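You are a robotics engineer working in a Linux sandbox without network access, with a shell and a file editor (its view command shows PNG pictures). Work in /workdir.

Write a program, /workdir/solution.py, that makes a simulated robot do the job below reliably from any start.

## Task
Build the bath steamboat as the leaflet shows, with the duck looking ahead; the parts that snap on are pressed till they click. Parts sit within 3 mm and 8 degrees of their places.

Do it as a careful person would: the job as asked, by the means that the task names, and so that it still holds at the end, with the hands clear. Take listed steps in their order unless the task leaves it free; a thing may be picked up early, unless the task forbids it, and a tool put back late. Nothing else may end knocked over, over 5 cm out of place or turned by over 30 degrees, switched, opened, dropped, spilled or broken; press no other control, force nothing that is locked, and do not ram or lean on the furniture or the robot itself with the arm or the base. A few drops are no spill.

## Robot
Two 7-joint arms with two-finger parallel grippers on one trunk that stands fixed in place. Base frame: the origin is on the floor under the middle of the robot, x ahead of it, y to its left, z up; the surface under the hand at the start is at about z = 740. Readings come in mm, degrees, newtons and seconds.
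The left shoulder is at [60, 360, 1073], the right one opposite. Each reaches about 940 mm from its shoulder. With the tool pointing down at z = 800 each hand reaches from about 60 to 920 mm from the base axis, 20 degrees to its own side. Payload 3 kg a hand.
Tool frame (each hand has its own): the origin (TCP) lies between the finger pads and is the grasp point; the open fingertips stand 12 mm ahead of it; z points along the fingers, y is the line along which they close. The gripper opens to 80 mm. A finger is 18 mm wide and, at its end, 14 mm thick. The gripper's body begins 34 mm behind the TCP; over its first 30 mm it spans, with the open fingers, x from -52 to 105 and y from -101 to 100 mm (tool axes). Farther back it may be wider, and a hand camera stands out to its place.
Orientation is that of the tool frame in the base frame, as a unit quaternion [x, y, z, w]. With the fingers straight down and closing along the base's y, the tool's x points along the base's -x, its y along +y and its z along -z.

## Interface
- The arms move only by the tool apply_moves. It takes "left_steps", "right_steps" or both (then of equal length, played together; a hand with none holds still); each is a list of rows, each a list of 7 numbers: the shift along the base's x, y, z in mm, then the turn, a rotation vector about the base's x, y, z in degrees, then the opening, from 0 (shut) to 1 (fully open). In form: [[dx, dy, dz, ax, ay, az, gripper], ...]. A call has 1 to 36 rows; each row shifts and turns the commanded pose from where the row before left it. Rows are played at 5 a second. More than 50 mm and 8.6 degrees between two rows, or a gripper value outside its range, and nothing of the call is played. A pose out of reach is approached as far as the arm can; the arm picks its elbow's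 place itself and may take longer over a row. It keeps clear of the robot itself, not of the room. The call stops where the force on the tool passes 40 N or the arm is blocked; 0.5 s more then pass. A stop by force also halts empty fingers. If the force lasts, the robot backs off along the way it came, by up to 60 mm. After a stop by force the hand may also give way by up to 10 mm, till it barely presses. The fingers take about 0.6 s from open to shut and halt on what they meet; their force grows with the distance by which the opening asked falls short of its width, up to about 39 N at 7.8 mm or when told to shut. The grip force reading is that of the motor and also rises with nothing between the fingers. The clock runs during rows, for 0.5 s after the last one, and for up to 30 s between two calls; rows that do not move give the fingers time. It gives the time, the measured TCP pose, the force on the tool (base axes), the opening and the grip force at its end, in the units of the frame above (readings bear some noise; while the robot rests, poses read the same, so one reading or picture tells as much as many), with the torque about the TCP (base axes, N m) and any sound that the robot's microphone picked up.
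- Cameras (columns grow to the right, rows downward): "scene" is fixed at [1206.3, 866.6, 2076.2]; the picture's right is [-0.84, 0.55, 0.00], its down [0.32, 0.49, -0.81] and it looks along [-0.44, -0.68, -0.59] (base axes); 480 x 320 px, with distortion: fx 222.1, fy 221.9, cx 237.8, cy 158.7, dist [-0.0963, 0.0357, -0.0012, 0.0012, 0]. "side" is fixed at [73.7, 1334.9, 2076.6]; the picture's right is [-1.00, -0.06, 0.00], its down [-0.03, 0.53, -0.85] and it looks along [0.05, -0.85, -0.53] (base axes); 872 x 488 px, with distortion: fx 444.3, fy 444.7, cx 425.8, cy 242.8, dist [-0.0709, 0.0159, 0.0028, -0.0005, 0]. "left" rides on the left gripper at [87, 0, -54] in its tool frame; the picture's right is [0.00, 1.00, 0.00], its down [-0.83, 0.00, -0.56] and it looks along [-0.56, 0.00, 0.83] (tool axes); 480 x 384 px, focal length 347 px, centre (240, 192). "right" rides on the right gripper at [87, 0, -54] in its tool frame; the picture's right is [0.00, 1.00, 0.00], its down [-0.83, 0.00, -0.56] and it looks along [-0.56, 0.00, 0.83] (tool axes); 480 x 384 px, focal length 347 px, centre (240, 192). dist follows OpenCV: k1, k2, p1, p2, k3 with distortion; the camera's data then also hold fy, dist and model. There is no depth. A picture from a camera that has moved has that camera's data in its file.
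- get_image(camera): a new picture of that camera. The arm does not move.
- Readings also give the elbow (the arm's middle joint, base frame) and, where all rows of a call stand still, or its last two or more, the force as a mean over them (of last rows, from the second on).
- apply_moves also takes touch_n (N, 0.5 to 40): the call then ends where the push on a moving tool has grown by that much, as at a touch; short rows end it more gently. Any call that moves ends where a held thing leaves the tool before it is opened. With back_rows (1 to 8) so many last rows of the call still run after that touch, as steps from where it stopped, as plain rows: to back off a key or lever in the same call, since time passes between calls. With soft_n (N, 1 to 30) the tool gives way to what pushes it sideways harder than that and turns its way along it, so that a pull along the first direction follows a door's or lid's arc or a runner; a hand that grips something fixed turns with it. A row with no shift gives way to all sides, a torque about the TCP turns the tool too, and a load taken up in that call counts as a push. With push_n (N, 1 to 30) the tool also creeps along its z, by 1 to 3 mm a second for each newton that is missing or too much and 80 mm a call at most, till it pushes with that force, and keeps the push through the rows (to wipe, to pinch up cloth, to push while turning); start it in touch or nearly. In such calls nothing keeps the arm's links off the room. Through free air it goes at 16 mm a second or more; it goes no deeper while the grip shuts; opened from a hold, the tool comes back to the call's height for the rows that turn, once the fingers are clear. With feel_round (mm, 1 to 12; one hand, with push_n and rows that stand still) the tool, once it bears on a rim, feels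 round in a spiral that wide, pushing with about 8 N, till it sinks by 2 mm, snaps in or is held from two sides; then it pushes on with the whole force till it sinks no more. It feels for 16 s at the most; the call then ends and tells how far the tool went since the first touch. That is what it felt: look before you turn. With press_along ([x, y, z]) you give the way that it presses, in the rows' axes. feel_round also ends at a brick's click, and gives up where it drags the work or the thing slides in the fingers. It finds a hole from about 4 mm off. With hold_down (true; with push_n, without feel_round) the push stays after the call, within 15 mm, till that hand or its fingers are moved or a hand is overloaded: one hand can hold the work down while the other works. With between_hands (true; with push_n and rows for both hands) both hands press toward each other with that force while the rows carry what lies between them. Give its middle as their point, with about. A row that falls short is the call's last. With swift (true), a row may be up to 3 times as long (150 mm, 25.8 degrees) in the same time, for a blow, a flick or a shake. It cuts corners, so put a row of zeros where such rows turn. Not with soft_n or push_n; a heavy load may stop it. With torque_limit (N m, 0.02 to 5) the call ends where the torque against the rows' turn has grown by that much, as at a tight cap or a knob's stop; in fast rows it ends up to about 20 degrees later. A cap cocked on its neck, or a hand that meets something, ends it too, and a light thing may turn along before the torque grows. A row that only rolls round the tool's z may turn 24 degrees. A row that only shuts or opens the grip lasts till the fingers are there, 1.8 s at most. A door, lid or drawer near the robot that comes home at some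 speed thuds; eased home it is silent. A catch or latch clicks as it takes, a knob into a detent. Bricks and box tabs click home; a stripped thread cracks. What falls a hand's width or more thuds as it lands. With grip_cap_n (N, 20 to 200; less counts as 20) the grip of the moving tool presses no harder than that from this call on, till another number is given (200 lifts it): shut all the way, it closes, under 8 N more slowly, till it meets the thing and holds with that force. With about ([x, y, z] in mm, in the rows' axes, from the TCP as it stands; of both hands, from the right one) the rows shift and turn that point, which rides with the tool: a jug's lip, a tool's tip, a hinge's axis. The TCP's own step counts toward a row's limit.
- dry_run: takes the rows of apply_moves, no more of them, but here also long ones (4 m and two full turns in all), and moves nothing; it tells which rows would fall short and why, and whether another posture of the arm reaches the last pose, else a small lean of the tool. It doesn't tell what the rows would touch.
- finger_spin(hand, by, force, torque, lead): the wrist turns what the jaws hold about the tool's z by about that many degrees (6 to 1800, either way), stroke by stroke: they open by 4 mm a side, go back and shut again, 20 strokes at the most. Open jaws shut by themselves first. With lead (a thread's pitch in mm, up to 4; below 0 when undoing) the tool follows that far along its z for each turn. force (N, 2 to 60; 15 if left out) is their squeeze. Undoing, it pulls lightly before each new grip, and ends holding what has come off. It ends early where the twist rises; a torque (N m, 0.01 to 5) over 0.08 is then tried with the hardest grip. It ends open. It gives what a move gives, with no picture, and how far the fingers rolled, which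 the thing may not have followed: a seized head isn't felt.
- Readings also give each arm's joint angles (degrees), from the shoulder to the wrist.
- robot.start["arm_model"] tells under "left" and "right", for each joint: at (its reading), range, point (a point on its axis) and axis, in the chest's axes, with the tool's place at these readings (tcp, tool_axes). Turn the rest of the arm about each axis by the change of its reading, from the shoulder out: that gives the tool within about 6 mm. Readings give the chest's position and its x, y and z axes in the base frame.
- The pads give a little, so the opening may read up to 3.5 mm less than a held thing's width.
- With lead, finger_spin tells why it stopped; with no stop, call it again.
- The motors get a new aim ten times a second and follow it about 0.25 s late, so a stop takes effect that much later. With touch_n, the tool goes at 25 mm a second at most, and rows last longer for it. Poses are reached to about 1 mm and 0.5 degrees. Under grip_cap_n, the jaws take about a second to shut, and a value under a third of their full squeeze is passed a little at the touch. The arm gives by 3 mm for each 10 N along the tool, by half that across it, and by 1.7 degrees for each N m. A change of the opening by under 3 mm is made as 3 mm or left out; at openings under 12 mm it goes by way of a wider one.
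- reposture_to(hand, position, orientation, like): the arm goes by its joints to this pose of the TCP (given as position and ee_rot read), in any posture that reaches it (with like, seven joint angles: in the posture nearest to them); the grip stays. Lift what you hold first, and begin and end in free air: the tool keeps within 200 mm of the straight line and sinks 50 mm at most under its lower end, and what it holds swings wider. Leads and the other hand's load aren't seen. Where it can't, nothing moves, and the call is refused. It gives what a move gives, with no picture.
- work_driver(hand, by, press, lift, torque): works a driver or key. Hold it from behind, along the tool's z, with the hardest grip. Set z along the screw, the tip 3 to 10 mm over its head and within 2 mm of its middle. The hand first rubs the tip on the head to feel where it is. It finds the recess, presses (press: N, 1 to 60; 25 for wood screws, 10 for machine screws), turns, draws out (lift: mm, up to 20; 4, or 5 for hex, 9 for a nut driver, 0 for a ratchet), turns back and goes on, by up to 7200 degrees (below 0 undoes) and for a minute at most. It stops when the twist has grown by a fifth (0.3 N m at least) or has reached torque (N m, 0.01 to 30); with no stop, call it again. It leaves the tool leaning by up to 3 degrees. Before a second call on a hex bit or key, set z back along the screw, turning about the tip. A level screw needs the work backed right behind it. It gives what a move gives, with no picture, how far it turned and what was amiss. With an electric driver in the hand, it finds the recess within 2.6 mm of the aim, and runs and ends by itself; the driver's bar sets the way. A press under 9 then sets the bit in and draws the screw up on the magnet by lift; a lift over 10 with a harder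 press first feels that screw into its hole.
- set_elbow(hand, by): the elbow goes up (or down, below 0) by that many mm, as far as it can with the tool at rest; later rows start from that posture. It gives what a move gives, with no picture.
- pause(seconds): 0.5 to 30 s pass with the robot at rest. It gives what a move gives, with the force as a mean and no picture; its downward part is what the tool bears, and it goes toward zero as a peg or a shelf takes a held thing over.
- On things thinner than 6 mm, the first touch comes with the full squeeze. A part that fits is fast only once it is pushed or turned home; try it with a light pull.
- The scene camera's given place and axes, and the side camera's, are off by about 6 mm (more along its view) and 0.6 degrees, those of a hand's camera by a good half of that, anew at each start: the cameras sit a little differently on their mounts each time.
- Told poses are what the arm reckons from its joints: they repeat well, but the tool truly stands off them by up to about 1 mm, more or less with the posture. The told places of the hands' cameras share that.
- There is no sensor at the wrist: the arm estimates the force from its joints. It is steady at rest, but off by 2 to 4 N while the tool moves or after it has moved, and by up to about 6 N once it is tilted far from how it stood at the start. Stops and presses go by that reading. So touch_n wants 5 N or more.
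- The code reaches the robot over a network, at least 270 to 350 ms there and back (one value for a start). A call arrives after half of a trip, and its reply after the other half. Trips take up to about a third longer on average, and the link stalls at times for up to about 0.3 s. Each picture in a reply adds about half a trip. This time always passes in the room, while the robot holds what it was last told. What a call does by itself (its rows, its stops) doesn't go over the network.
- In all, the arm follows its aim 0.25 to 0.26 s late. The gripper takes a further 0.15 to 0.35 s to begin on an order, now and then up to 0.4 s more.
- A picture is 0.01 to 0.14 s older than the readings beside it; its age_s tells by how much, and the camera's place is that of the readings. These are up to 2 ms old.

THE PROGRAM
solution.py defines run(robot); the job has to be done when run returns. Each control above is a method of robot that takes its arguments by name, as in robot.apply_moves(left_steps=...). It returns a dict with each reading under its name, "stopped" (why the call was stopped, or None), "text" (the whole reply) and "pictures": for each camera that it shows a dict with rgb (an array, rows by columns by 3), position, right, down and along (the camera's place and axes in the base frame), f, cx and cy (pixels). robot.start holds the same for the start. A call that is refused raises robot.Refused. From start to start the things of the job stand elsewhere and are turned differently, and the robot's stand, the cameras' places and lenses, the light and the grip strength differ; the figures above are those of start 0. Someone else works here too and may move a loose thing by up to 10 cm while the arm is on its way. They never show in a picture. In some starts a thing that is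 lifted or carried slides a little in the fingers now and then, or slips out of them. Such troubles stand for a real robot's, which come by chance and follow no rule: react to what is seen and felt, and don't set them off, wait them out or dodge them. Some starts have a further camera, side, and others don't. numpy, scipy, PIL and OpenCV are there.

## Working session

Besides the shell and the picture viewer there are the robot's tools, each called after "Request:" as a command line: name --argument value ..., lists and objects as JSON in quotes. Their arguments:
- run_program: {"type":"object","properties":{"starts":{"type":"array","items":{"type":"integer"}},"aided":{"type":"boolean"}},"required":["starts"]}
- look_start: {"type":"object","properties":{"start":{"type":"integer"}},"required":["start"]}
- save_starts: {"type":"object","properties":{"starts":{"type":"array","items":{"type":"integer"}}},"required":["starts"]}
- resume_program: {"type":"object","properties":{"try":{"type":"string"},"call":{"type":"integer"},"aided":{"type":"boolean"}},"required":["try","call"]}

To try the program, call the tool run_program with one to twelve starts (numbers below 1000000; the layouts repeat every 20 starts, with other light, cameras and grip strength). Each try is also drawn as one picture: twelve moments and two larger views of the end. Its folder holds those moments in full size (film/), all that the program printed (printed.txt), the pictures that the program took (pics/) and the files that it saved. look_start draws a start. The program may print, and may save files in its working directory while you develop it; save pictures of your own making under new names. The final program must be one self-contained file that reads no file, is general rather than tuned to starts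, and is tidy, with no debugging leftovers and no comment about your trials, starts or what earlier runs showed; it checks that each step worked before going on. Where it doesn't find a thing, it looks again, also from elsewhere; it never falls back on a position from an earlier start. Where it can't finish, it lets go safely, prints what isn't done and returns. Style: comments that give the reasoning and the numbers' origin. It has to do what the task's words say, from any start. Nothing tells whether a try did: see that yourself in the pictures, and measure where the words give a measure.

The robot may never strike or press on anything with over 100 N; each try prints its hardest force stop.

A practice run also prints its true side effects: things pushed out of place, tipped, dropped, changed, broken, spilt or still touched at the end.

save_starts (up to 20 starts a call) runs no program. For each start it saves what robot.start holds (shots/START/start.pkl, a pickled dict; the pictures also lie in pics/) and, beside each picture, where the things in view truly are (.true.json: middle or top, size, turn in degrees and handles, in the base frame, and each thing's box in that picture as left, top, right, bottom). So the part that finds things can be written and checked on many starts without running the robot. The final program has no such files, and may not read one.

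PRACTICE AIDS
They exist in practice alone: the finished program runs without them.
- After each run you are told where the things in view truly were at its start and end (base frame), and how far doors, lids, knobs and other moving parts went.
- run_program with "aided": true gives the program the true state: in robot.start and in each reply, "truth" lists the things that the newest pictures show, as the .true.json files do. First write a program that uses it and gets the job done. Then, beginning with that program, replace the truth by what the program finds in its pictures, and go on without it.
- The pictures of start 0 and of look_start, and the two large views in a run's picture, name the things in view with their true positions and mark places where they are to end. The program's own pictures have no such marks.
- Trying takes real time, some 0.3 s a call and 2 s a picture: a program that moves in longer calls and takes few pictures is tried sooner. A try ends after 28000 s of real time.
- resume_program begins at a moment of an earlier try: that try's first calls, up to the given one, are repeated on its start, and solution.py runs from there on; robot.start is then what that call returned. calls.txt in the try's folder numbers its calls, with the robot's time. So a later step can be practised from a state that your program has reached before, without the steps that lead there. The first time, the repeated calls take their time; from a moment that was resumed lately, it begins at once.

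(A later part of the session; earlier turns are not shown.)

```bash
cd /workdir && cat src/c_table.py src/d_arm.py
```

```text
# ======================================================================================
# The table and what stands on it
# ======================================================================================

class Grid:
    """A map of the arms' reach on the table; its rows run along x, its columns along y."""
    LOW, HIGH = np.array([340, -820]), np.array([1160, 820])

    def __init__(self, cell):
        self.cell, self.size = cell, tuple((self.HIGH - self.LOW) // cell)

    def index(self, points):
        at = np.clip(np.rint((np.asarray(points)[..., :2] - self.LOW) / self.cell), 0, np.subtract(self.size, 1))
        return at[..., 0].astype(int), at[..., 1].astype(int)

    def points(self, z):
        xy = np.moveaxis(np.indices(self.size), 0, -1) * self.cell + self.LOW
        return np.dstack([xy, np.full(self.size, z)])

    def polygon(self, points):
        """The cells inside the convex hull of these points."""
        outline = cv2.convexHull(np.int32(16 * (points[:, 1::-1] - self.LOW[::-1]) / self.cell))
        return cv2.fillConvexPoly(np.zeros(self.size, np.uint8), outline, 1, shift=4) > 0

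    def disc(self, radius):
        return cv2.getStructuringElement(cv2.MORPH_ELLIPSE, (2 * round(radius / self.cell) + 1,) * 2)

    def grown(self, mask, by):
        return (cv2.dilate if by > 0 else cv2.erode)(np.uint8(mask), self.disc(abs(by))) > 0

    def distance_to(self, mask):
        return self.cell * cv2.distanceTransform(np.uint8(~mask), cv2.DIST_L2, 5)

    def taken_from(self, other):
        """A map from the other grid, in this one."""
        return cv2.resize(other.astype('f'), self.size[::-1], interpolation=cv2.INTER_NEAREST)


COARSE, FINE = Grid(4), Grid(1)


class Table:
    """What stays put: the table top, the two trays, and tall things at the back such as the leaflet."""

    def __init__(self, views, hull):
        wood, seen, *floors = self._plan_views(views, ['wood', None, *TRAYS])
        self.trays = [self._find_tray(views, rim, colour, wood) for rim, colour in zip(TRAYS.values(), floors)]
        outlines = [apply(T, rim.corners) for rim, T in self.trays]
        trays = COARSE.polygon(outlines[0]) | COARSE.polygon(outlines[1])
        places = COARSE.points(TABLE)
        _, patches, sizes, _ = cv2.connectedComponentsWithStats(np.uint8(COARSE.grown((wood > 0.5) | trays, -8)))
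        top = places[patches == 1 + sizes[1:, cv2.CC_STAT_AREA].argmax()]
        self.top = COARSE.polygon(np.vstack([top, top + 300 * X]))
        # Whatever is big, not wood and runs on out of sight is taken to rise like the leaflet: at 70 degrees.
        strange = self.top & (cv2.medianBlur(np.uint8(wood > 0.5), 9) == 0) & (seen > 0.5)
        strange &= ~COARSE.grown(trays | COARSE.polygon(apply(hull, HULL.corners)), 12)
        strange = COARSE.grown(COARSE.grown(strange, -12), 12)
        _, patches = cv2.connectedComponents(np.uint8(strange))
        beyond = COARSE.grown((seen < 0.5) & (places[..., 0] > np.vstack(outlines)[:, 0].max()), 8)
        self.tall = np.maximum.accumulate(strange & np.isin(patches, patches[beyond]))
        rise = np.cumsum(self.tall, 0) * COARSE.cell * np.tan(np.radians(70))
        rise = cv2.dilate(np.minimum(rise, 280).astype('f'), np.ones((1, 9)))
        before = ~np.maximum.accumulate(COARSE.grown(self.top, 20)) & self.top.any(0)       # the air at the near edge
        self.bare, self.rise = FINE.taken_from(TABLE - 200 * before), FINE.taken_from(rise)
        self._map_trays()
        # How far each place is from the edge of what was seen of the table.
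        self.inland = COARSE.distance_to(~self.top | self.tall | (cv2.medianBlur(np.uint8(seen > 0.5), 5) == 0))

    def _map_trays(self):
        self.ground = self.bare.copy()
        for rim, T in self.trays:
            self.ground[FINE.polygon(apply(T, rim.corners))] = TABLE + TRAY_FLOOR
        self.heights = self.ground + self.rise
        for rim, T in self.trays:
            raise_heights(self.heights, rim, T)

    def follow_trays(self, view, others):
        """The trays are light, so a touch may have shifted one by a few mm."""
        for k, (rim, T) in enumerate(self.trays):
            found, edges = fit(rim, T, [view], near(T, [1, 1, 0.05, 0.02, 0.02, 0.5]), (6, 4, 2.5, 1.5), others)
            log('tray', k, difference(found, T), edges * 100)
            if edges[0] > 0.3:
                self.trays[k] = rim, found
        self._map_trays()

    @staticmethod
    def _plan_views(views, colours):
        """Maps of these colours (None: of what is seen at all), each place from the view most nearly above it."""
        places = COARSE.points(TABLE + TRAY_FLOOR)
        maps, nearest = np.zeros((len(colours), *COARSE.size), 'f'), np.full(COARSE.size, np.inf)
        for view in views:
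            pixels = view.project(places)
            distance = np.linalg.norm(places - view.camera[:3, 3], axis=2)
            better = view.shows(pixels) & (sample(view.paint(view.screens), pixels) == 0) & (distance < nearest)
            nearest[better] = distance[better]
            for plan, colour in zip(maps, colours):
                plan[better] = sample(cv2.blur(view.match[colour], (3, 3)), pixels)[better] if colour else 1
        return maps

    @staticmethod
    def _find_tray(views, rim, colour, wood):
        """The tray is where its colour lies inside its outline, and wood outside."""
        guesses, across = [], np.moveaxis(np.indices((121, 121)) - 60, 0, -1) * COARSE.cell
        for yaw in range(-45, 45, 2):
            out = (abs(across @ turn(Z, yaw)[:2, :2]) - rim.corners.max(0)[:2]).max(2)
            score = (cv2.filter2D(colour, -1, np.float32(abs(out + 12) < 12), borderType=cv2.BORDER_CONSTANT)
                     + cv2.filter2D(wood, -1, np.float32(abs(out - 12) < 12), borderType=cv2.BORDER_CONSTANT))
            guesses.append((score.max(), yaw, COARSE.points(TABLE).reshape(-1, 3)[score.argmax()]))
        _, yaw, place = max(guesses, key=lambda guess: guess[0])
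        T = shift(*place) @ turn(Z, yaw)
        views = sorted(views, key=lambda view: off_centre(view, place))[:3]
        return rim, fit(rim, T, views, near(T, [20, 20, 0.05, 0.02, 0.02, 5]), (10, 6, 3, 2))[0]

    def floor(self, points):
        """The height of the table, or of a tray's floor, under these points."""
        on_tray = [(abs(apply(inv(T), points)[:, :2]) < rim.corners.max(0)[:2] - 6).all(1) for rim, T in self.trays]
        return TABLE + TRAY_FLOOR * np.any(on_tray, axis=0)

    def holds(self, point):
        """Whether a part can lie here."""
        return self.top[COARSE.index(point)] and not self.tall[COARSE.index(point)]


def raise_heights(heights, shape, T):
    """Enters the upper side of a shape into a map of heights."""
    planes = shape.planes @ inv(T)
    for solid, faces in zip(shape.solids, np.split(planes, shape.plane_start[1:])):
        corners = apply(T, solid)
        (i0, i1), (j0, j1) = FINE.index([corners.min(0) - 1, corners.max(0) + 1])
        xy = np.moveaxis(np.mgrid[i0:i1 + 1, j0:j1 + 1], 0, -1) + FINE.LOW
        roofs = faces[faces[:, 2] > 0.05]
        top = np.minimum((-(xy @ roofs[:, :2].T + roofs[:, 3]) / roofs[:, 2]).min(2), corners[:, 2].max())
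        sides = ConvexHull(corners[:, :2]).equations
        inside = (xy @ sides[:, :2].T + sides[:, 2]).max(2) < 0.3
        patch = heights[i0:i1 + 1, j0:j1 + 1]
        patch[inside] = np.maximum(patch, np.maximum(top, corners[:, 2].min()))[inside]
# ======================================================================================
# The arms: kinematics and moves
# ======================================================================================

DOWN = pose(axes=np.diag([-1.0, 1.0, -1.0]))       # fingers down, camera toward the robot
WIDEST = 80.0                                      # the gripper's full opening


class Trouble(Exception):
    """A step has not worked out; whoever catches this looks again and tries anew."""


class Chain:
    """An arm's joints, from the model that the robot gives."""

    def __init__(self, model, chest):
        self.at = np.array(model['at'])
        self.low, self.high = np.array(model['range']).T
        self.axes, self.points = unit(model['axis']), apply(chest, model['point'])
        self.tool = chest @ pose(model['tcp'], Rotation.from_matrix(np.array(model['tool_axes']).T).as_matrix())
        self.cross = np.array([np.cross(np.eye(3), axis) for axis in self.axes])
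        self.shoulder = self.points[0]

    def forward(self, joints):
        """For rows of joint angles: the tool's poses, and each joint's axis and a point on it."""
        angle = np.radians(joints - self.at)[..., None, None]
        turns = np.eye(3) + np.sin(angle) * self.cross + (1 - np.cos(angle)) * (self.cross @ self.cross)
        R, p = np.eye(3), np.zeros(3)
        axes, points = np.zeros((2, len(joints), 7, 3))
        for j in range(7):
            axes[:, j], points[:, j] = R @ self.axes[j], R @ self.points[j] + p
            R = R @ turns[:, j]
            p = points[:, j] - R @ self.points[j]
        T = np.tile(np.eye(4), (len(joints), 1, 1))
        T[:, :3, :3], T[:, :3, 3] = R @ self.tool[:3, :3], R @ self.tool[:3, 3] + p
        return T, axes, points

    def solve(self, goals, rounds=25):
        """Joint angles with the elbow up for each of the goals, and the miss (mm) that is left.

        Damped least squares. The last joint turns freely here; room() tells if it is in range."""
        joints = np.tile([0.0, 30, 0, 100, 0, 50, 0], (len(goals), 1))
        joints[:, 0] = self.axes[0, 2] * heading((goals[:, :3, 3] - self.shoulder).T)
        T, axes, _ = self.forward(joints)
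        joints[:, 6] = np.degrees(np.arctan2((np.cross(T[:, :3, 1], goals[:, :3, 1]) * axes[:, 6]).sum(1),
                                             (T[:, :3, 1] * goals[:, :3, 1]).sum(1)))
        lever = 200                                  # mm that a radian of the tool's turn counts for
        for _ in range(rounds):
            T, axes, points = self.forward(joints)
            twist = np.radians(rotvec(goals[:, :3, :3] @ T[:, :3, :3].transpose(0, 2, 1)))
            miss = np.c_[goals[:, :3, 3] - T[:, :3, 3], lever * twist]
            size = np.linalg.norm(miss, axis=1)
            if size.max() < 0.1:
                break
            J = np.concatenate([np.cross(axes, T[:, None, :3, 3] - points), lever * axes], axis=2)
            damping = (20 + 0.1 * size ** 2)[:, None, None] * np.eye(6)
            step = np.degrees(J @ np.linalg.solve(J.transpose(0, 2, 1) @ J + damping, miss[..., None]))[..., 0]
            joints += step / np.maximum(1, abs(step).max(1, keepdims=True) / 25)
            joints[:, :6] = np.clip(joints[:, :6], self.low[:6], self.high[:6])
        middle = (self.low[6] + self.high[6]) / 2
        joints[:, 6] = (joints[:, 6] - middle + 180) % 360 - 180 + middle
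        return joints, size

    def room(self, joints):
        """Degrees that the tightest joint has left to its limit."""
        return np.minimum(joints - self.low, self.high - joints).min(-1)


class Link:
    """The robot, with its latest readings and the sounds that it has heard."""

    def __init__(self, robot):
        self.robot, self.reading, self.heard = robot, robot.start, []

    def call(self, control, **arguments):
        try:
            reply = getattr(self.robot, control)(**arguments)
        except self.robot.Refused as refusal:
            raise Trouble(f'refused: {refusal}') from None
        self.reading = {**self.reading, **reply}
        self.heard += str(reply.get('heard') or '').replace(',', ' ').split()
        return reply


class Arm:
    """One arm with its gripper and camera."""

    def __init__(self, link, side):
        self.link, self.side = link, side
        chest = pose(link.reading['chest position'], np.transpose(link.reading['chest axes']))
        self.chain = Chain(link.reading['arm_model'][side], chest)
        self.opening = WIDEST
        self.part = self.grip = None                 # what the hand holds, and how
        self.mount = np.eye(4)                       # the camera's true pose in its told frame
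        self.level = np.eye(4)                       # the shift by which this arm sees the table at TABLE
        self.wood = None                             # the table's colour to this camera
        # The tool's told place and the camera's disagree by about a millimetre. All that is
        # seen is in the camera's terms, so the tool's readings are brought into these.
        self.offsets = []

    def read(self, name):
        return np.array(self.link.reading[f'{self.side}_{name}'], float)

    @property
    def offset(self):
        return np.median(self.offsets[-5:] or [np.zeros(3)], axis=0) + self.level[:3, 3]

    @property
    def tool(self):
        return pose(self.read('position') + self.offset, Rotation.from_quat(self.read('ee_rot')).as_matrix())

    @property
    def has_lost_part(self):
        """The thinnest hold is 3 mm, and reads 2.7."""
        return bool(self.part) and self.read('grip_width') < 1.5

    def look(self):
        view = View(self.link.call('get_image', camera=self.side)['pictures'][self.side], self, self.read('grip_width'))
        self.offsets.append((view.told @ inv(CAMERA))[:3, 3] - self.read('position'))
        return view

    def play(self, way, rest=0, **options):
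        """Goes through the poses, one a row, and stands for `rest` rows. Gives why it stopped, if so."""
        way = [self.tool, *way]
        steps = [difference(b, a) for a, b in zip(way, way[1:])] + [np.zeros(6)] * rest
        rows = [[*map(float, step), self.opening / WIDEST] for step in steps]
        for first in range(0, len(rows), 36):
            stopped = self.link.call('apply_moves', **{self.side + '_steps': rows[first:first + 36]}, **options)['stopped']
            if self.has_lost_part:
                raise Trouble(f'the {self.part.name} has slipped out of the fingers')
            if stopped:
                return stopped
        return None

    @staticmethod
    def must(stopped):
        if stopped:
            raise Trouble(stopped)

    def go(self, goal, step=30, **options):
        """In a straight line, by `step` mm a row."""
        return self.play(line(self.tool, goal, step), **options)

    def settle(self, goal, within=0.6):
        """Closes in on a goal nearby. The joints stick by about 0.5 mm, so this is tried thrice at most."""
        for _ in range(3):
            distance, angle = gap(self.tool, goal)
            if distance < within and angle < within:
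                return
            self.must(self.go(goal, step=15, rest=1))
        if max(gap(self.tool, goal)) > 2.5:
            raise Trouble('the arm falls short of its goal')

    def set_opening(self, width):
        self.opening = float(np.clip(width, 0, WIDEST))
        return self.play([], rest=1)

    def reposture(self, goal, joints):
        self.link.call('reposture_to', hand=self.side, position=(goal[:3, 3] - self.offset).tolist(),
                       orientation=Rotation.from_matrix(goal[:3, :3]).as_quat().tolist(), like=joints.tolist())

    def way_to(self, goal, joints):
        """A straight way to the goal, on which the hand turns as it would if the joints went
        straight to theirs. The shortest turn could wind the wrist into its limit."""
        start, now = self.tool, self.read('joint angles')
        part = np.linspace(0, 1, 2 + int(max(gap(start, goal)[0] / 15, abs(joints - now).max() / 4)))
        way = self.chain.forward(now + part[:, None] * (joints - now))[0]
        early, late = difference(start, way[0]), difference(goal, way[-1])
        way = np.array([nudge(T, (1 - t) * early + t * late) for T, t in zip(way, part)])
        way[:, :3, 3] = start[:3, 3] + part[:, None] * (goal[:3, 3] - start[:3, 3])
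        return way


def line(start, goal, step):
    """Poses from start (left out) to goal, `step` mm or 8 degrees apart at most (a row may turn 8.6)."""
    distance, angle = gap(start, goal)
    count = int(max(distance / step, angle / 8)) + 1
    return [nudge(start, difference(goal, start) * (k + 1) / count) for k in range(count)]


def paced(way, step=40):
    """Thins out a close-set way (its start is left out) to rows of `step` mm or 8 degrees."""
    way = [way[0]] + [T for a, b in zip(way, way[1:]) for T in line(a, b, step / 8)]
    rows, last = [], way[0]
    for T, following in zip(way[1:], way[2:]):
        distance, angle = gap(last, following)
        if distance > step or angle > 8.3:
            rows.append(last := T)
    return rows + [way[-1]]
```

```bash
cd /workdir && sed -n 1,240p src/e_plan.py
```

```text
# ======================================================================================
# Planning: which arm takes a part how, and where it puts it. Choices are ranked by costs
# that stand for risk: 0 is comfortable, 3 is about as risky as one more regrasp.
# ======================================================================================

REGRASP = 3.0
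BACK = 62.0                   # from this far back along the tool's z, the camera has the grasp point in mid-picture
HAND_GAP = 5.0                # between an open finger and a part that is handed over

# Where on the pad (x, z) the part is met. Near the floor only the pad's lowest corner gets down to it.
ON_PAD = np.array([(0, z) for z in (-4, 0, 3, 5.5, 7.5, 9, 10)] + [
    (side * x, z) for side in BOTH for x, z in ((3, 2), (3, 5.5), (3, 8), (5, 5.5), (5, 7.5), (5, 9), (6.5, 7), (6.5, 9.5))])

# A grip: the tool's pose in the part's frame and the width between the pads, the same two before the
# fingers close, a cost, and the number of the aim, which grips share if they differ only in the place on the pad.
GRIP = [('pose', 'd', (4, 4)), ('width', 'd'), ('start', 'd', (4, 4)), ('span', 'd'), ('cost', 'd'), ('aim', 'i')]
# kind 'home' or 'table': the goal is the part's pose. Kind 'hand': the goal is the other hand's grip.
Leg = collections.namedtuple('Leg', 'cost arm grip kind goal', defaults=[None] * 4)
Stroke = collections.namedtuple('Stroke', 'cost opening start end drags')


def as_grips(grip):
    """A list that holds a copy of one grip."""
    return np.rec.array([tuple(grip)], dtype=GRIP)


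def excess(value, unit_of_cost):
    return (np.maximum(value, 0) / unit_of_cost) ** 2


def closing_lines(hold, up):
    """The lines along which the fingers can close on a hold, as (line, twist).

    One line is made level for the way the part lies now, since near the floor a slant would keep one finger
    too high. Where there is no room for it, the hand may come twisted and turn the part as it closes."""
    if hold.across is None:
        lines = [turn(Z, angle)[:3, 0] for angle in range(0, 180, 15)]
        level = unit(np.cross(up, Z)) if abs(up[2]) < 0.9 else None
    else:
        lines = [hold.across]
        level = unit(hold.across - up * (up @ hold.across)) if abs(up @ hold.across) < 0.4 else None
    twists = [] if level is None else [0, -6, 6, -13, 13] + [-25, 25, -40, 40] * (hold.width < 20)
    return [(side * across, twist) for side in BOTH for across, twist in
            [*zip(lines, itertools.repeat(0)), *zip(itertools.repeat(level), twists)]]


def grips_for(part, up):
    """All grips on a part that lies with this side up (in its own frame)."""
    pitches = np.array([turn(Y, pitch) for pitch in np.arange(0, 360, 7.5)])
    margin = np.minimum(9 - abs(ON_PAD[:, 0]), 12 - ON_PAD[:, 1])
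    grips, count = [], itertools.count()
    for hold in HOLDS[part]:
        backs = np.array([shift(-x, 0, -z - hold.lead) for x, z in ON_PAD])
        for across, twist in closing_lines(hold, up):
            side = unit(np.cross(across, X if abs(across[2]) > 0.5 else -Z))
            twisted = shift(*hold.point) @ turn(up, twist) @ inv(shift(*hold.point))
            skew = np.radians(abs(twist) + (0 if hold.across is None else angle_between(abs(across), hold.across)))
            widest = hold.width / np.cos(skew) + 21 * np.tan(skew) + 1.6
            for aim in pose(hold.point, np.c_[side, across, np.cross(side, across)]) @ pitches:
                if twist and aim[:3, 2] @ up > -0.6:
                    continue
                x, y, z = (apply(inv(twisted @ aim), part.skin(2.5)) - backs[:, None, :3, 3]).transpose(2, 0, 1)
                spans = 2 * (abs(y) * ((abs(y) < widest / 2 + 35) & (z < 13) & (abs(x) < 10.5))).max(1)
                at_palm = ((z < -43) | (z < -31) & (abs(x) < 23)).any(1)
                cost, number = hold.cost + bool(twist) + excess(np.degrees(skew), 22) + excess(8 - margin, 4), next(count)
                grips += [(aim @ backs[k], hold.width, twisted @ aim @ backs[k], max(spans[k] - 0.8, hold.width), cost[k], number)
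                          for k in np.flatnonzero((spans < widest) & ~at_palm)]
    return np.rec.array(grips, dtype=GRIP)


class Room:
    """What stands on the table, as maps of heights with ever wider margins round the things."""
    MARGINS = (1.5, 3, 6, 12)
    GAPS = {2: 1.2, 4: 0.3, 7: 0}                   # between an open finger and the part, with their costs

    def __init__(self, table, things):
        self.table, heights = table, table.heights.copy()
        for shape, T in things:
            raise_heights(heights, shape, T)
        self.heights, standing = heights, np.where(heights > table.ground, heights, 0)
        self.free = COARSE.distance_to(COARSE.taken_from(cv2.dilate(standing, FINE.disc(2))) > 0)
        self.maps = np.array([np.maximum(table.ground + 0.3, cv2.dilate(standing, FINE.disc(margin)) + min(margin, 3) * 0.7)
                              for margin in self.MARGINS], 'f')
        self.wide = cv2.dilate(COARSE.taken_from(self.maps[-1]), COARSE.disc(40))

    def headroom(self, tools, cloud, maps, openings=None):
        """For each map and each of the tool's poses: how far the cloud's lowest point is above the map."""
        result = np.zeros((len(maps), len(tools)))
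        for first in range(0, len(tools), 500):
            some = slice(first, first + 500)
            points = np.repeat(cloud[None].astype('f'), len(tools[some]), axis=0)
            if openings is not None:
                points[..., 1] += np.where(cloud[:, 1] < 0, -0.5, 0.5) * openings[some, None]
            points = points @ tools[some, :3, :3].transpose(0, 2, 1).astype('f') + tools[some, None, :3, 3].astype('f')
            at = np.ravel_multi_index(FINE.index(points), FINE.size)
            result[:, some] = [(points[..., 2] - heights.take(at)).min(1) for heights in maps]
        return result

    def clearance(self, tools, load=np.zeros((0, 3))):
        """How far the hand and its load are above all that stands within 50 mm of them."""
        points = np.vstack([HAND_CLOUD, load]) @ tools[:, :3, :3].transpose(0, 2, 1) + tools[:, None, :3, 3]
        return (points[..., 2] - np.maximum(self.wide[COARSE.index(points)], TABLE)).min(1)

    def finger_costs(self, tools, widths):
        """The cost of having the fingers round a part at these poses, and the best opening to come and go with."""
        costs, worst = [], np.zeros(len(tools))
        for gap_, cost in self.GAPS.items():
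            ok = np.isfinite(worst) & (widths + 2 * gap_ <= WIDEST)
            tight = self.headroom(tools[ok], FINGER_CLOUD, self.maps, widths[ok] + 2 * gap_) < 0
            worst[~ok] = np.inf
            worst[ok] = np.maximum(worst[ok], np.select(tight, [np.inf, 2, 0.5, 0.1]))
            costs.append(worst + cost)
        return np.min(costs, axis=0), widths + 2 * np.array(list(self.GAPS))[np.argmin(costs, axis=0)]

    def palm_costs(self, tools):
        """The cost of having the rest of the hand at these poses and on the way there."""
        tight = [self.headroom(tools @ shift(z=-back), PALM.skin(10), self.maps[2:]) < 3 for back in (0, BACK / 2)]
        return np.select(np.any(tight, axis=0), [np.inf, 0.7])

    def arm_costs(self, arm, tools):
        """The cost of reaching these poses: the arm is soft when nearly straight (elbow at 27 degrees)."""
        costs = np.full(len(tools), np.inf)
        near_enough = np.linalg.norm(tools[:, :3, 3] - 200 * tools[:, :3, 2] - arm.chain.shoulder, axis=1) < 830
        if near_enough.any():
            joints, miss = arm.chain.solve(tools[near_enough])
            wrist = arm.chain.forward(joints)[2][:, 4]
            spare = np.array([arm.chain.room(joints), joints[:, 3] - 27, wrist[:, 2] - self.wide[COARSE.index(wrist)]])
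            cost = excess(np.subtract([[25], [45], [110]], spare), np.array([[10], [20], [20]])).sum(0)
            possible = (miss < 1) & (spare > [[6], [9], [75]]).all(0)
            costs[near_enough] = np.where(possible, cost + excess(25 - joints[:, 5], 20), np.inf)
        return costs

    def costs(self, arms, places, grips):
        """The cost of holding a part, for each arm, each place of the part and each grip."""
        costs = np.full((len(arms), len(places), len(grips)), np.inf)
        # The fingers close along a fairly level line and point more or less down.
        upward = np.einsum('pi,gij->jpg', places[:, 2, :3], grips.pose[:, :3, :3])
        place, grip = np.nonzero((abs(upward[1]) < 0.35) & (upward[2] < -0.08))
        tools = places[place] @ grips.pose[grip]
        _, some, same = np.unique(np.c_[place, grips.aim[grip]], axis=0, return_index=True, return_inverse=True)
        reach = np.array([self.arm_costs(arm, tools[some])[same.ravel()] for arm in arms])
        cost = np.where(np.isfinite(reach).any(0), excess(angle_between(tools[:, :3, 2], -Z), 45), np.inf)
        ok = np.isfinite(cost)
        cost[ok] += self.finger_costs(tools[ok], grips.width[grip[ok]])[0]
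        ok = np.isfinite(cost)
        cost[ok] += self.palm_costs(tools[ok])
        costs[:, place, grip] = reach + cost
        return costs

    def spots(self, shoulder, count=3):
        """Places on the table or a tray with much room round them, within easy reach."""
        places = COARSE.points(0)
        places[..., 2] = COARSE.taken_from(self.table.ground)
        score = (excess(100 - self.free, 25) + excess(100 - self.table.inland, 20)
                 + excess(np.linalg.norm((places - shoulder)[..., :2], axis=2) - 600, 70))
        score[(self.free < 40) | (self.table.inland < 45)] = np.inf
        found = []
        while len(found) < count and np.isfinite(score.min()):
            found.append(places.reshape(-1, 3)[score.argmin()])
            score[np.linalg.norm(places - found[-1], axis=2) < 80] = np.inf
        return found


FINGER_CLOUD = np.vstack([(Shape(finger_solids(0)[:3]).skin(4) + 0.01 * Y) * [1, side, 1] for side in BOTH])
HAND_CLOUD = np.vstack([PALM.skin(20), fingers(WIDEST).corners, fingers(0).corners])


def thinned(costs, grips, most, each=3):
    """The numbers of the cheapest grips, no more than `each` for one aim."""
    taken, order = collections.Counter(), []
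    for k in np.argsort(costs)[:np.isfinite(costs).sum()]:
        taken[grips.aim[k]] += 1
        if taken[grips.aim[k]] <= each:
            order.append(k)
    return np.array(order[:most], int)


def laid(part, rest, spot, yaw):
    """The pose of a part that is 1 mm short of lying on this spot."""
    T = turn(Z, yaw) @ rest @ shift(*-part.middle)
    return shift(*spot) @ shift(z=1 - apply(T, part.corners)[:, 2].min()) @ T


@functools.lru_cache(None)
def swept_fingers(width):
    """The room that the fingers need to open from a grip and draw back."""
    inner = np.array([[1, 0, 1]])
    return Shape([(colour, np.vstack([points, points * inner + np.sign(points * Y) * width / 2]))
                  for colour, points in finger_solids(width + 2 * HAND_GAP)], spacing=100)


def clash_costs(givers, takers):
    """For each pair of grips on one part: the cost of having both hands there at once."""
    costs = np.full((len(takers), len(givers)), np.inf)
    palm = PALM.skin(14)[PALM.skin(14)[:, 2] > -140]
    for k, giver in enumerate(givers):
        for j, place in enumerate(inv(giver.pose) @ takers.pose):
            if place[2, 2] < 0.2:                     # the hands come from well apart
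                own, tips = swept_fingers(giver.width), apply(place, swept_fingers(takers.width[j]).skin(4))
                fine = own.depths(tips).min()
                if fine > 2:
                    body = apply(place, palm)
                    rough = min(PALM.depths(np.vstack([tips, body])).min(), own.depths(body).min())
                    costs[j, k] = excess(6 - fine, 3) + excess(20 - rough, 9) if rough > 7 else np.inf
    return costs


class Planner:
    """Finds the legs by which a part gets to one of the goals, which have the given costs."""

    def __init__(self, room, arms, part, T, goals, goal_costs=0.0):
        self.room, self.arms, self.part, self.start = room, arms, part, T
        self.goals, self.goal_costs = np.array(goals), np.reshape(goal_costs, (-1, 1))
        self.grips = grips_for(part, T[2, :3])
        self.plain = self.grips[(self.grips.pose == self.grips.start).all((1, 2))]
        # A part is put down as it lies now, or on another of its sides.
        self.rests = [pose(axes=T[:3, :3]) if T[2, :3] @ part.twin_near(rest, T)[2, :3] > 0.8 else rest for rest in part.rests]

    def first_leg(self, failed=()):
        """The best way to go on from where the part lies. `failed` lists legs that did not work."""
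        coming = self.grips.copy()
        coming.pose, coming.width = coming.start, coming.span
        costs = self.room.costs(self.arms, self.start[None], coming)[:, 0] + self.grips.cost
        for leg in failed:
            alike = (self.grips.start[:, :3, :3] * leg.grip.start[:3, :3]).sum((1, 2)) > 2.9
            costs[self.arms.index(leg.arm), alike] += REGRASP / 2
        self.taking = costs.min()
        some = thinned(costs.min(0), self.grips, 250)
        return self.best(self.grips[some], costs[:, some])

    def held_leg(self, arm):
        """The best way to go on for an arm that holds the part."""
        return self.best(as_grips(arm.grip), np.array([[0 if a is arm else np.inf] for a in self.arms]))

    def aside(self, arm):
        """A pose in which the arm can be rid of its part: lying properly if it can, else as it hangs now."""
        spots = self.room.spots(arm.chain.shoulder)
        for rests, drops in ((self.rests, [0]), ([pose(axes=self.start[:3, :3]), *self.rests], [0, 4, 10, 20])):
```

```bash
cd /workdir && sed -n 241,460p src/e_plan.py
```

```text
            for drop in drops:
                places = np.array([laid(self.part, rest, spot + drop * Z, yaw)
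                                   for rest in rests for spot in spots for yaw in range(0, 360, 30)]).reshape(-1, 4, 4)
                costs = self.room.costs([arm], places, as_grips(arm.grip)).ravel()
                if np.isfinite(costs).any():
                    return places[costs.argmin()]
        raise Trouble(f'there is no room to lay the {self.part.name} down')

    def best(self, grips, so_far):
        ways = [(0, 'home', self.homing), (REGRASP, 'hand', self.handing)]
        ways += [(REGRASP * (1.3 if k < self.part.usual else 3), 'table', functools.partial(self.laying, rest))
                 for k, rest in enumerate(self.rests) if self.part is not MAST or abs(rest[2, 2]) < 0.5]
        leg = Leg(np.inf)
        for toll, kind, way in ways:
            # What is left to do after a regrasp costs about 1 at the least.
            some = so_far.min(0) + toll + bool(toll) * (REGRASP if kind == 'table' and leg.kind == 'hand' else 1) < leg.cost
            if some.any():
                goals, costs = way(grips[some])
                costs = costs + so_far[:, None, some] + toll
                if costs.min(initial=np.inf) < leg.cost:
                    arm, goal, grip = np.unravel_index(costs.argmin(), costs.shape)
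                    leg = Leg(costs.min(), self.arms[arm], grips[some][grip], kind, goals[goal])
        return leg

    # Each of the three ways gives its goals, and the costs to the end for each arm, goal and grip.

    def homing(self, grips):
        # A leaning hand swerves when it presses, since the arm is softer along the tool than across it.
        lean = angle_between(np.einsum('pij,gj->pgi', self.goals[:, :3, :3], grips.pose[:, :3, 2]), -Z)
        presses = self.part in STEPS and STEPS[self.part].snaps
        costs = self.room.costs(self.arms, self.goals, grips)
        return self.goals, costs + self.goal_costs + excess(lean, 12 if presses else 25)

    def takers(self):
        """Good grips for the last leg, and their costs for each arm."""
        grips = self.plain[angle_between(self.plain.pose[:, :3, 2] @ self.goals[0, :3, :3].T, -Z) < 10]
        costs = self.homing(grips)[1].min(1) + grips.cost if len(self.goals) < ROUND else np.tile(grips.cost, (2, 1))
        some = thinned(costs.min(0) + angle_between(grips.pose[:, :3, 2], -Z) / 20, grips, 100, each=2)
        return grips[some], costs[:, some]

    def handing(self, grips):
        takers, costs = self.takers
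        return takers, clash_costs(grips, takers) + costs[::-1, :, None]

    @functools.lru_cache(8)
    def places(self, rest):
        """Poses in which the part can be put down with this side up, and the costs from there on."""
        shoulder = min((arm.chain.shoulder for arm in self.arms), key=lambda at: np.linalg.norm(at - self.start[:3, 3]))
        places = np.array([laid(self.part, np.array(rest), spot, yaw)
                           for spot in self.room.spots(shoulder) for yaw in range(0, 360, 30)]).reshape(-1, 4, 4)
        lying = shift(z=-1) @ places
        sample_ = self.room.costs(self.arms, lying[:12:4], self.plain).min((0, 1), initial=np.inf)
        grips = self.plain[thinned(sample_ + self.plain.cost, self.plain, 80)]
        onward = self.homing(grips)[1].min(1)
        if onward.min(initial=np.inf) > REGRASP:
            onward = np.minimum(onward, REGRASP + self.handing(grips)[1].min(1, initial=np.inf))
        costs = self.room.costs(self.arms, lying, grips) + (onward + grips.cost)[:, None]
        return places, costs.min((0, 2), initial=np.inf)

    def laying(self, rest, grips):
        places, onward = self.places(tuple(map(tuple, rest)))
        return places, self.room.costs(self.arms, places, grips) + onward[:, None]

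    def meeting(self, giver, giving, taking):
        """Where and how to hold the part out to the other hand: both hands lean apart like a V,
        low over a clear piece of table, so that a part that slips has not far to fall."""
        taker = self.arms[self.arms[0] is giver]
        up, apart = unit(-giving[:3, 2] - taking[:3, 2]), unit(taking[:3, 2] - giving[:3, 2])
        apart *= np.sign(giver.chain.shoulder[1])
        level = inv(pose((giving[:3, 3] + taking[:3, 3]) / 2, np.c_[np.cross(apart, up), apart, up]))
        turns = np.array([turn(Z, yaw) @ turn(Y, lean) @ turn(X, bias) @ level
                          for yaw in (-40, -20, 0, 20, 40) for lean in (0, -25) for bias in (-15, 0, 15)])
        spots = np.array(list(itertools.product(range(600, 800, 60), range(-240, 241, 60), TABLE + np.array([80, 120, 170]))))
        at = COARSE.index(spots)
        safety = excess(120 - self.room.table.inland[at], 25) + excess(50 - self.room.free[at], 50) + (spots[:, 2] - TABLE) / 80
        poses = np.array([shift(*spot) @ turns for spot in spots]).reshape(-1, 4, 4)
        costs = np.repeat(safety, len(turns))
        for arm, grip in ((giver, giving), (taker, taking)):
            for back in (0, BACK + 40):
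                ok = np.isfinite(costs)
                tools = poses[ok] @ grip @ shift(z=-back)
                costs[ok] += self.room.arm_costs(arm, tools) / 2
                low = self.room.headroom(tools, HAND_CLOUD, self.room.maps[3:])[0]
                costs[ok] += np.where(low > 15, excess(35 - low, 25), np.inf)
        if np.isinf(costs.min()):
            raise Trouble('there is no room to hand the part over')
        return poses[costs.argmin()]


def free_runs(tools, openings, ways, points, grow):
    """How far each tool goes along its way till a fingertip, grown by so much, meets each of the points."""
    local = np.float32((points - tools[:, None, :3, 3]) @ tools[:, :3, :3])
    rates = np.float32(ways[:, None] @ tools[:, :3, :3] + 1e-9)
    runs = np.full(local.shape[:2], np.inf)
    for side in BOTH:
        crossings = (local - np.float32(openings[:, None, None] / 2 * side * Y)) / rates
        faces = np.array([[-8.8 - grow, -grow * side, -50], [8.8 + grow, (14.5 + grow) * side, 12 + grow]], 'f')
        crossings = crossings - faces[:, None, None] / rates
        enter, leave = crossings.min(0).max(2), crossings.max(0).min(2)
        runs = np.where(enter < leave, np.minimum(runs, enter), runs)
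    return runs


class Strokes:
    """Strokes of the fingertips that take a part to where it has more room and is in easier reach.

    They push it from behind or, since that needs less reach, drag it along by pressing on its top."""
    dice = np.random.default_rng(0)

    def __init__(self, room, arms, part, T):
        self.room, self.skin = room, apply(T, part.skin(3))
        self.middle = self.skin.mean(0)
        self.arm = min(arms, key=lambda arm: np.linalg.norm(self.middle - arm.chain.shoulder))
        self.tops = np.zeros(FINE.size, 'f')
        raise_heights(self.tops, part, T)
        self.ridges = self.skin[self.skin[:, 2] > cv2.dilate(self.tops, FINE.disc(3))[FINE.index(self.skin)] - 0.7]
        # The hand's turns, with odds by how easily the arm gets to the part's near end in them.
        near_end = self.skin[np.linalg.norm(self.skin - self.arm.chain.shoulder, axis=1).argmin()] + 8 * Z
        self.turns = np.array([shift(*near_end) @ turn(Z, yaw) @ turn(Y, pitch) @ turn(X, roll) @ DOWN
                               for yaw in range(0, 360, 10) for pitch in range(-48, 49, 8) for roll in (-10, 0, 10)])
        self.odds = 1 / (1 + room.arm_costs(self.arm, self.turns))

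    def best(self):
        """The best of many strokes that are drawn at random, or None."""
        found = []
        for _ in range(6 * self.odds.any()):
            if len(found) < 200:
                found += self.drawn(4000, drags=False) + self.drawn(1000, drags=True)
        log('strokes', len(found), sum(stroke.drags for stroke in found))
        return min(found, key=lambda stroke: stroke.cost, default=None)

    def drawn(self, count, drags):
        """Those of so many random strokes that can be made and are of use."""
        room, skin, dice = self.room, self.skin, self.dice
        tools, openings = dice.choice(self.turns, count, p=self.odds / self.odds.sum()), dice.choice([4, 4, 40, WIDEST], count)
        ways, far = unit(dice.normal(size=(count, 3)) * (X + Y)), dice.uniform(15, 45 if drags else 90, count)
        # The middle of one fingertip's lowest edge is put on the part.
        touch = dice.choice(self.ridges, count) if drags else dice.choice(skin, count) + dice.normal(size=(count, 3)) * (5, 5, 0)
        tips = np.c_[-8.8 * np.sign(tools[:, 2, 0].round(3)), dice.choice(BOTH, count) * (openings / 2 + 7), np.full(count, 12)]
        tools[:, :3, 3] = touch - np.einsum('kij,kj->ki', tools[:, :3, :3], tips)

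        def moved(by):
            result = tools.copy()
            result[:, :3, 3] += np.clip(by, -200, 200)[:, None] * ways
            return result

        def headroom(*runs):
            return np.min([room.headroom(moved(run), FINGER_CLOUD, room.maps[1:2], openings)[0] for run in runs], axis=0)
        if drags:
            first = np.zeros(count)
            good = (headroom(*np.linspace(0, far, 4)) > 1) & (room.headroom(tools, FINGER_CLOUD, [self.tops], openings)[0] > -1)
        else:
            # A push begins just behind the part, and keeps as low as it can all the way.
            tools[:, 2, 3] -= headroom(0 * far) + 5
            tools = moved(free_runs(tools, openings, ways, skin, 2 if np.ptp(skin[:, 2]) < 25 else 12).min(1) - 2)
            tools[:, 2, 3] -= headroom(*np.linspace(0, far + 25, 9)) - 0.7
            runs = free_runs(tools, openings, ways, skin, -1.5)
            first, sideways = runs.min(1), np.cross(Z, ways)
            good = (first > 2) & (first < 20)
            # A push on both sides of the part's middle acts in line with it.
            aside = np.ma.array(sideways @ (skin - self.middle).T, mask=~(runs < first[:, None] + 1.5))
            touch = skin[runs.argmin(1)]
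            touch += sideways * (np.ma.clip(np.zeros(count), aside.min(1), aside.max(1)).filled(0) - (sideways * (touch - self.middle)).sum(1))[:, None]
        gains = np.zeros(count)
        gains[good] = np.min([self.gains(touch[good] + off * np.cross(Z, ways[good]), ways[good] * far[good, None], drags)
                              for off in (-2.5, 2.5)], axis=0)
        good = gains > 0.2
        ends = tools[good], moved(first + far)[good]
        costs = ((excess(angle_between(tools[:, :3, 2], -Z), 70) + first / 20 + far / 100 - gains * (0.4 if drags else 1))[good]
                 + np.max([room.palm_costs(end) + room.arm_costs(self.arm, end) / 4 for end in ends], axis=0))
        return [Stroke(*stroke, drags) for stroke in zip(costs, openings[good], *ends) if np.isfinite(stroke[0])]

    def gains(self, touches, shifts, drags):
        """What is gained if these points of the part are taken along by so much.

        The part slides and turns as if its friction acted 18 mm from its middle (points are complex numbers
        here). It slips off a pushing finger once it has turned by 45 degrees."""
        skin, lever, step = (np.atleast_2d(points) @ [1, 1j, 0] for points in (self.skin - self.middle, touches - self.middle, shifts / 12))
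        middle, angle, blocked = np.full(len(step), self.middle @ [1, 1j, 0]), np.zeros(len(step)), []
        for k in range(13):
            points = middle[:, None] + np.exp(1j * angle)[:, None] * skin
            points = np.dstack([points.real, points.imag])
            blocked.append((self.room.heights[FINE.index(points)] > self.skin[:, 2] + 2.5).mean(1))
            if k == 0:
                before = self.trouble(points)
            arm, step = lever * np.exp(1j * angle), step * (drags | (abs(angle) < np.pi / 4))
            turned = (step * arm.conj()).imag / (18 ** 2 + abs(arm) ** 2)
            middle, angle = middle + step - 1j * turned * arm, angle + turned
        return np.where(np.max(blocked, axis=0) > blocked[0] + 0.04, 0, before - self.trouble(points))

    def trouble(self, points):
        at, reach = COARSE.index(points), np.linalg.norm(points.mean(1) - self.arm.chain.shoulder[:2], axis=1)
        return (excess(25 - self.room.free[at], 8).mean(1) + excess(100 - self.room.table.inland[at].min(1), 35)
                + excess(reach - 740, 50))


def berths(room, arms, places):
    """Places for the hull with their costs, the best first; and the cost of the place where it is.

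    Each seat should be in easy reach of the arm that is nearer to its part. The boat grows 170 mm
    tall, so it should keep a hand's half width from the parts that go on late."""
    hull = places[HULL]
    poses = np.array([hull] + [shift(x, y, TABLE) @ turn(Z, yaw) for yaw in range(0, 360, 15)
                               for x in range(540, 800, 20) for y in range(-240, 241, 20)])
    outline = COARSE.index(HULL.skin(15) @ poses[:, :3, :3].transpose(0, 2, 1) + poses[:, None, :3, 3])
    free, inland = room.free[outline].min(1), room.table.inland[outline].min(1)
    costs = excess(35 - free, 12) + excess(70 - inland, 20)
    for part in filter(places.__contains__, STEPS):
        lies = apply(places[part], part.middle)
        shoulder = min((arm.chain.shoulder for arm in arms), key=lambda at: np.linalg.norm(at - lies))
        seats = (poses @ part.seat)[:, :2, 3]
        costs += excess(np.linalg.norm(seats - shoulder[:2], axis=1) - 660, 120)
        along, beside = np.einsum('pi,pij->jp', lies[:2] - poses[:, :2, 3], poses[:, :2, :2])
        costs += excess(110 - np.hypot(np.maximum(abs(along) - 110, 0), np.maximum(abs(beside) - 40, 0)), 40)
    stay, costs = costs[0], np.where((free > 12) & (inland > 30), costs, np.inf)
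    best = np.argsort(costs)[:40]
    return poses[best], costs[best], stay
```

```bash
cd /workdir && cat src/f_scene.py
```

```text
# ======================================================================================
# Keeping track of where everything is
# ======================================================================================

CLEAR = 28.0                  # air under the hand and its load while it travels
CLOSE = (6, 4, 2.5, 1.5, 1)   # the reaches of a fit to a thing whose place is known to a few mm
# The big and plain parts are looked for first, so that they can't be taken for the small ones.
SEARCH_ORDER = [DECK, CABIN, WHEEL, MOTOR, DUCK, HOUSE, ROOF, RING, *STACKS, WINDER, BALLAST, MAST]
# Rounds of looks over one arm's half of the table: the camera's x, its ys, its height and its lean outward.
SURVEYS = [(690, (490, 290, 90), 400, 7), (720, (580, 410, 240, 70), 330, 12), (560, (500, 300, 100), 330, 25)]
CAMERA_LEAN = 34              # the camera looks this far off the tool's z
# How a hand may be turned to look at something, best first: yaw from the arm's bearing, and pitch.
FROM_ABOVE = [(0, -25), (90, -30), (-90, -30), (0, -10), (150, -45), (0, 10), (0, 25)]
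FROM_ASIDE = [(90, 0), (-70, 0), (45, 10), (-40, 20), (0, 30)]


def aimed(target, yaw, pitch, distance):
    """The tool's pose from which its camera has the target in mid-picture."""
    R = turn(Z, yaw) @ turn(Y, -pitch) @ DOWN
    return shift(*(target - apply(R @ CAMERA, distance * Z))) @ R


class Scene:
    """The arms, the table and the places of the parts, with the looks that keep these up to date."""

    def __init__(self, robot):
        self.link = Link(robot)
        self.arms = [Arm(self.link, side) for side in ('left', 'right')]
        self.table = None
        self.places = {}            # of all parts but those that are held or lost
        self.sights = {}            # for each loose part, views that show it as it lies now
        self.lost = {}              # for each lost part, where it was last
        self.built = []

    def things(self, *without):
        return [(part, T) for part, T in self.places.items() if part not in without]

    def screens(self, *without):
        """All that may hide a part, but for the fingers of the hand that looks."""
        held = [(arm.part, arm.tool @ inv(arm.grip.pose)) for arm in self.arms if arm.part not in (None, *without)]
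        return self.table.trays + self.things(*without) + held

    def room(self, *without):
        return Room(self.table, self.things(*without))

    def other(self, arm):
        return self.arms[self.arms[0] is arm]

    def floor(self, points):
        """The height of what a loose part would lie on at these points: table, tray or boat."""
        if self.boat_heights is None:
            self.boat_heights = np.zeros(FINE.size)
            raise_heights(self.boat_heights, Boat(*self.built), self.places[HULL])
        return np.maximum(self.table.floor(points), self.boat_heights[FINE.index(points)])

    def set_boat(self, T):
        self.places.update({part: T @ part.seat for part in (HULL, *self.built)})
        self.boat_heights = None

    def set_loose(self, part, T, views):
        corners = apply(T, part.corners)
        self.places[part] = shift(z=max(0, (self.table.floor(corners) - corners[:, 2]).max())) @ T
        self.sights[part] = [view for view in views if off_centre(view, apply(T, part.middle)) < 0.85][:4]

    # ---- Getting about ----

    def park(self, arm):
        """Beside the robot, where the other arm never comes."""
        goal = shift(420, 540 * np.sign(arm.chain.shoulder[1]), TABLE + 280) @ DOWN
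        if gap(arm.tool, goal)[0] > 20:
            self.travel(arm, goal)

    def fly(self, arm, goal):
        if not self.other(arm).part:
            self.park(self.other(arm))
        self.travel(arm, goal)

    def travel(self, arm, goal):
        """Takes the hand to a pose in free air: straight up, across above everything, and straight down."""
        joints = arm.chain.solve(goal[None])[0][0]
        way = arm.way_to(goal, joints)
        if self.table:
            load = apply(inv(arm.grip.pose), arm.part.skin(10)) if arm.part else np.zeros((0, 3))
            needed = way[:, 2, 3] + CLEAR - self.room().clearance(way, load)
            # No dips on the way, and some lead, since the arm cuts corners.
            needed = cv2.dilate(needed[:, None], np.ones((5, 1)))[:, 0]
            arch = np.minimum(np.maximum.accumulate(needed), np.maximum.accumulate(needed[::-1])[::-1])
            way[:, 2, 3] = np.maximum(way[:, 2, 3], arch)
        step = 25 if arm.part else 40
        rows = [*line(arm.tool, way[0], step), way[0], *paced(way, step), way[-1], *line(way[-1], goal, step)]
        arm.must(arm.play(rows, rest=1))
        if max(gap(arm.tool, goal)) > 5:             # the arm's own choice of elbow has led it into a limit
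            arm.go(shift(z=60) @ arm.tool)
            arm.reposture(shift(z=60) @ way[-1], joints)
        arm.settle(goal, within=2)

    def look_at(self, arms, target, distance, aims):
        """A view of the target by the first of the aims (yaw from the arm's bearing, pitch) that is easy to reach."""
        room, choices = self.room(), []
        for arm in arms:
            bearing = heading(target - arm.chain.shoulder)
            inward = np.sign(arm.chain.shoulder[1])
            tools = np.array([aimed(target, bearing + inward * yaw, pitch, distance) for yaw, pitch in aims])
            tools[:, 2, 3] += np.maximum(CLEAR - room.clearance(tools), 0)
            costs = room.arm_costs(arm, tools) + 0.5 * np.arange(len(aims))
            choices.append((costs.min(), arm, tools[costs.argmin()]))
        cost, arm, tool = min(choices, key=lambda choice: choice[0])
        if np.isinf(cost):
            return []
        arm.opening = arm.opening if arm.part else WIDEST
        self.fly(arm, tool)
        return [arm.look()]

    # ---- Looking for things ----

    def survey(self, x, ys, height, lean):
        views = []
        for arm, side in zip(self.arms, BOTH):
            arm.opening = arm.opening if arm.part else WIDEST
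            for y in ys:
                R = turn(Y, -lean) @ turn(Z, 90 * side) @ turn(Y, CAMERA_LEAN) @ DOWN
                tool = shift(x, y * side, TABLE + height) @ R @ shift(*-CAMERA[:3, 3])
                if arm.chain.solve(tool[None])[1][0] < 1:
                    self.fly(arm, tool)
                    views.append(arm.look())
            if arm.wood is None:
                arm.wood = wood_colour([view for view in views if view.arm is arm])
        return views

    def open_eyes(self):
        """Finds the hull, sets both cameras true on it, and finds all the rest."""
        views = []
        for survey in SURVEYS:
            views += self.survey(*survey)
            hull = search(HULL, views, [], lambda points: np.full(len(points), TABLE), lambda point: True)
            if hull is not None:
                break
        else:
            raise Trouble('the hull is not to be seen')
        self.table = Table(views, hull)
        self.set_boat(hull)
        for arm in self.arms[::-1]:
            # Views from three sides tell an error of the camera's mount from an error of the hull's place.
            own = [view for yaw in (-80, 0, 90) for view in self.look_at(
                [arm], apply(hull, HULL.middle), 260, [(yaw, 0), (yaw, 15), (yaw, -15), (yaw / 2, 15), (yaw / 2, 30)])]
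            own += [view for view in views if view.arm is arm and off_centre(view, hull[:3, 3]) < 1]
            hull = fit(HULL, hull, own, near(hull, [20, 20, 3, 0.5, 0.5, 10]), (8, 8, 5, 3, 2, 1.5, 1.5), arm=arm)[0]
            arm.level = shift(z=TABLE - hull[2, 3])
            hull = arm.level @ hull
        self.table = Table(views, hull)
        self.set_boat(hull)
        for part in SEARCH_ORDER:
            self.seek(part, views, fallen=False)
        for part in SEARCH_ORDER:
            if part not in self.places:
                self.find(part, views)

    def seek(self, part, views, fallen=True):
        if part is HULL:
            T = search(Boat(*self.built), views, self.screens(HULL, *self.built), self.table.floor, self.table.holds)
            if T is not None:
                self.set_boat(T)
        else:
            T = search(part, views, self.screens(part), self.floor, self.table.holds, fallen)
            if T is not None:
                self.set_loose(part, T, views)
        return T is not None

    def outlooks(self, spot):
        """Ever wider sets of new views: first round the spot where a thing was last, then of the whole table."""
        if spot is not None:
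            for aims, distance in ((FROM_ABOVE, 280), (FROM_ASIDE, 330)):
                yield self.look_at(self.arms, spot * (X + Y) + TABLE * Z, distance, aims)
        for survey in SURVEYS:
            yield self.survey(*survey)

    def lose(self, part, spot=None):
        self.lost[part] = apply(self.places[part], part.middle) if spot is None else spot
        if part is not HULL:
            self.places.pop(part, None)

    def find(self, part, views=()):
        """Looks for a part that is not where it was thought to be."""
        if part in self.places:
            self.lose(part)
        for views in itertools.chain([views], self.outlooks(self.lost.get(part))):
            if views and self.seek(part, views):
                log('found', part, self.places[part][:3, 3], self.places[part][2, :3], len(views))
                return
        raise Trouble(f'the {part.name} is not to be seen')

    # ---- Following things whose place is about known ----

    def follow(self, part, view):
        """Brings a loose part's place up to date with a new view. Gives whether it is still there."""
        self.table.follow_trays(view, self.things())
        views, others = [view, *self.sights[part]], self.screens(part)
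        T, edges = fit(part, self.places[part], views, resting(self.places[part], part, self.floor), CLOSE, others)
        matched = Evidence(view, part, others).weigh(T)[1]
        log('follow', part, T, self.places[part], edges, matched, view=view, others=others)
        if edges[0] + matched / 3 > 0.62:              # glare may take the colour, or shade the edges
            self.set_loose(part, T, views)
            return True
        return False

    def inspect(self, part):
        """A close look at a loose part from above."""
        for view in self.look_at(self.arms, apply(self.places[part], part.middle), 190, FROM_ABOVE):
            self.track(part, view)

    def track(self, part, view):
        """Follows a loose part or the boat, and looks for it if it is gone. Gives whether it was still there."""
        there = self.follow_boat(view) if part is HULL else self.follow(part, view)
        if not there:
            self.find(part, [view])
        return there

    def follow_boat(self, view, *without):
        """The same for the boat."""
        boat, others, T = Boat(*self.built), self.screens(HULL, *self.built, *without), self.places[HULL]
        upright = shift(*T[:2, 3], TABLE) @ turn(Z, heading(T[:3, 0]))
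        for reaches in (CLOSE[1:], (14, 10, 8, *CLOSE)):
            T, edges = fit(boat, upright, [view], near(upright, [10, 10, 0.7, 0.3, 0.3, 6]), reaches, others)
            log('boat', boat, T, upright, edges, 0, view=view, others=others)
            if edges[0] > 0.45:
                self.set_boat(T)
                return True
        return False

    def in_hand(self, arm, view, doubt, frame, start=np.eye(4), reaches=CLOSE[1:]):
        """Fits the held part from a start near where it is thought to be. Gives a score and the grip's pose."""
        others = [(fingers(round(float(self.other(arm).read('grip_width')))), self.other(arm).tool)]
        T0 = view.tool @ start @ inv(arm.grip.pose)
        T, edges = fit(arm.part, T0, [view], near(T0, doubt, frame), reaches, others)
        log('held', arm.part, T, view.tool @ inv(arm.grip.pose), edges, 0, view=view, others=others)
        return edges[0], inv(T) @ view.tool

    def follow_held(self, arm, view):
        """Sees if the part has slid in the fingers.

        One view from so near tells depth and pitch badly, so the pose that was measured when the
        part was taken is kept unless another one suits the picture far better."""
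        stays, _ = self.in_hand(arm, view, [0.3] * 6, view.tool, reaches=(1.5, 1))
        if stays < 0.55:
            down = unit(-view.tool[2, :3] * (X + Z))
            score, grip = max((self.in_hand(arm, view, [1.5, 0.5, 1.5, 1, 3, 1], view.tool, shift(*slid * down) @ turn(Y, angle))
                               for slid in (0, 4, 8) for angle in (0, -10, 10)), key=lambda found: found[0])
            if score > stays + 0.15:
                log('SLID', difference(inv(grip), inv(arm.grip.pose)))
                arm.grip.pose = grip
```

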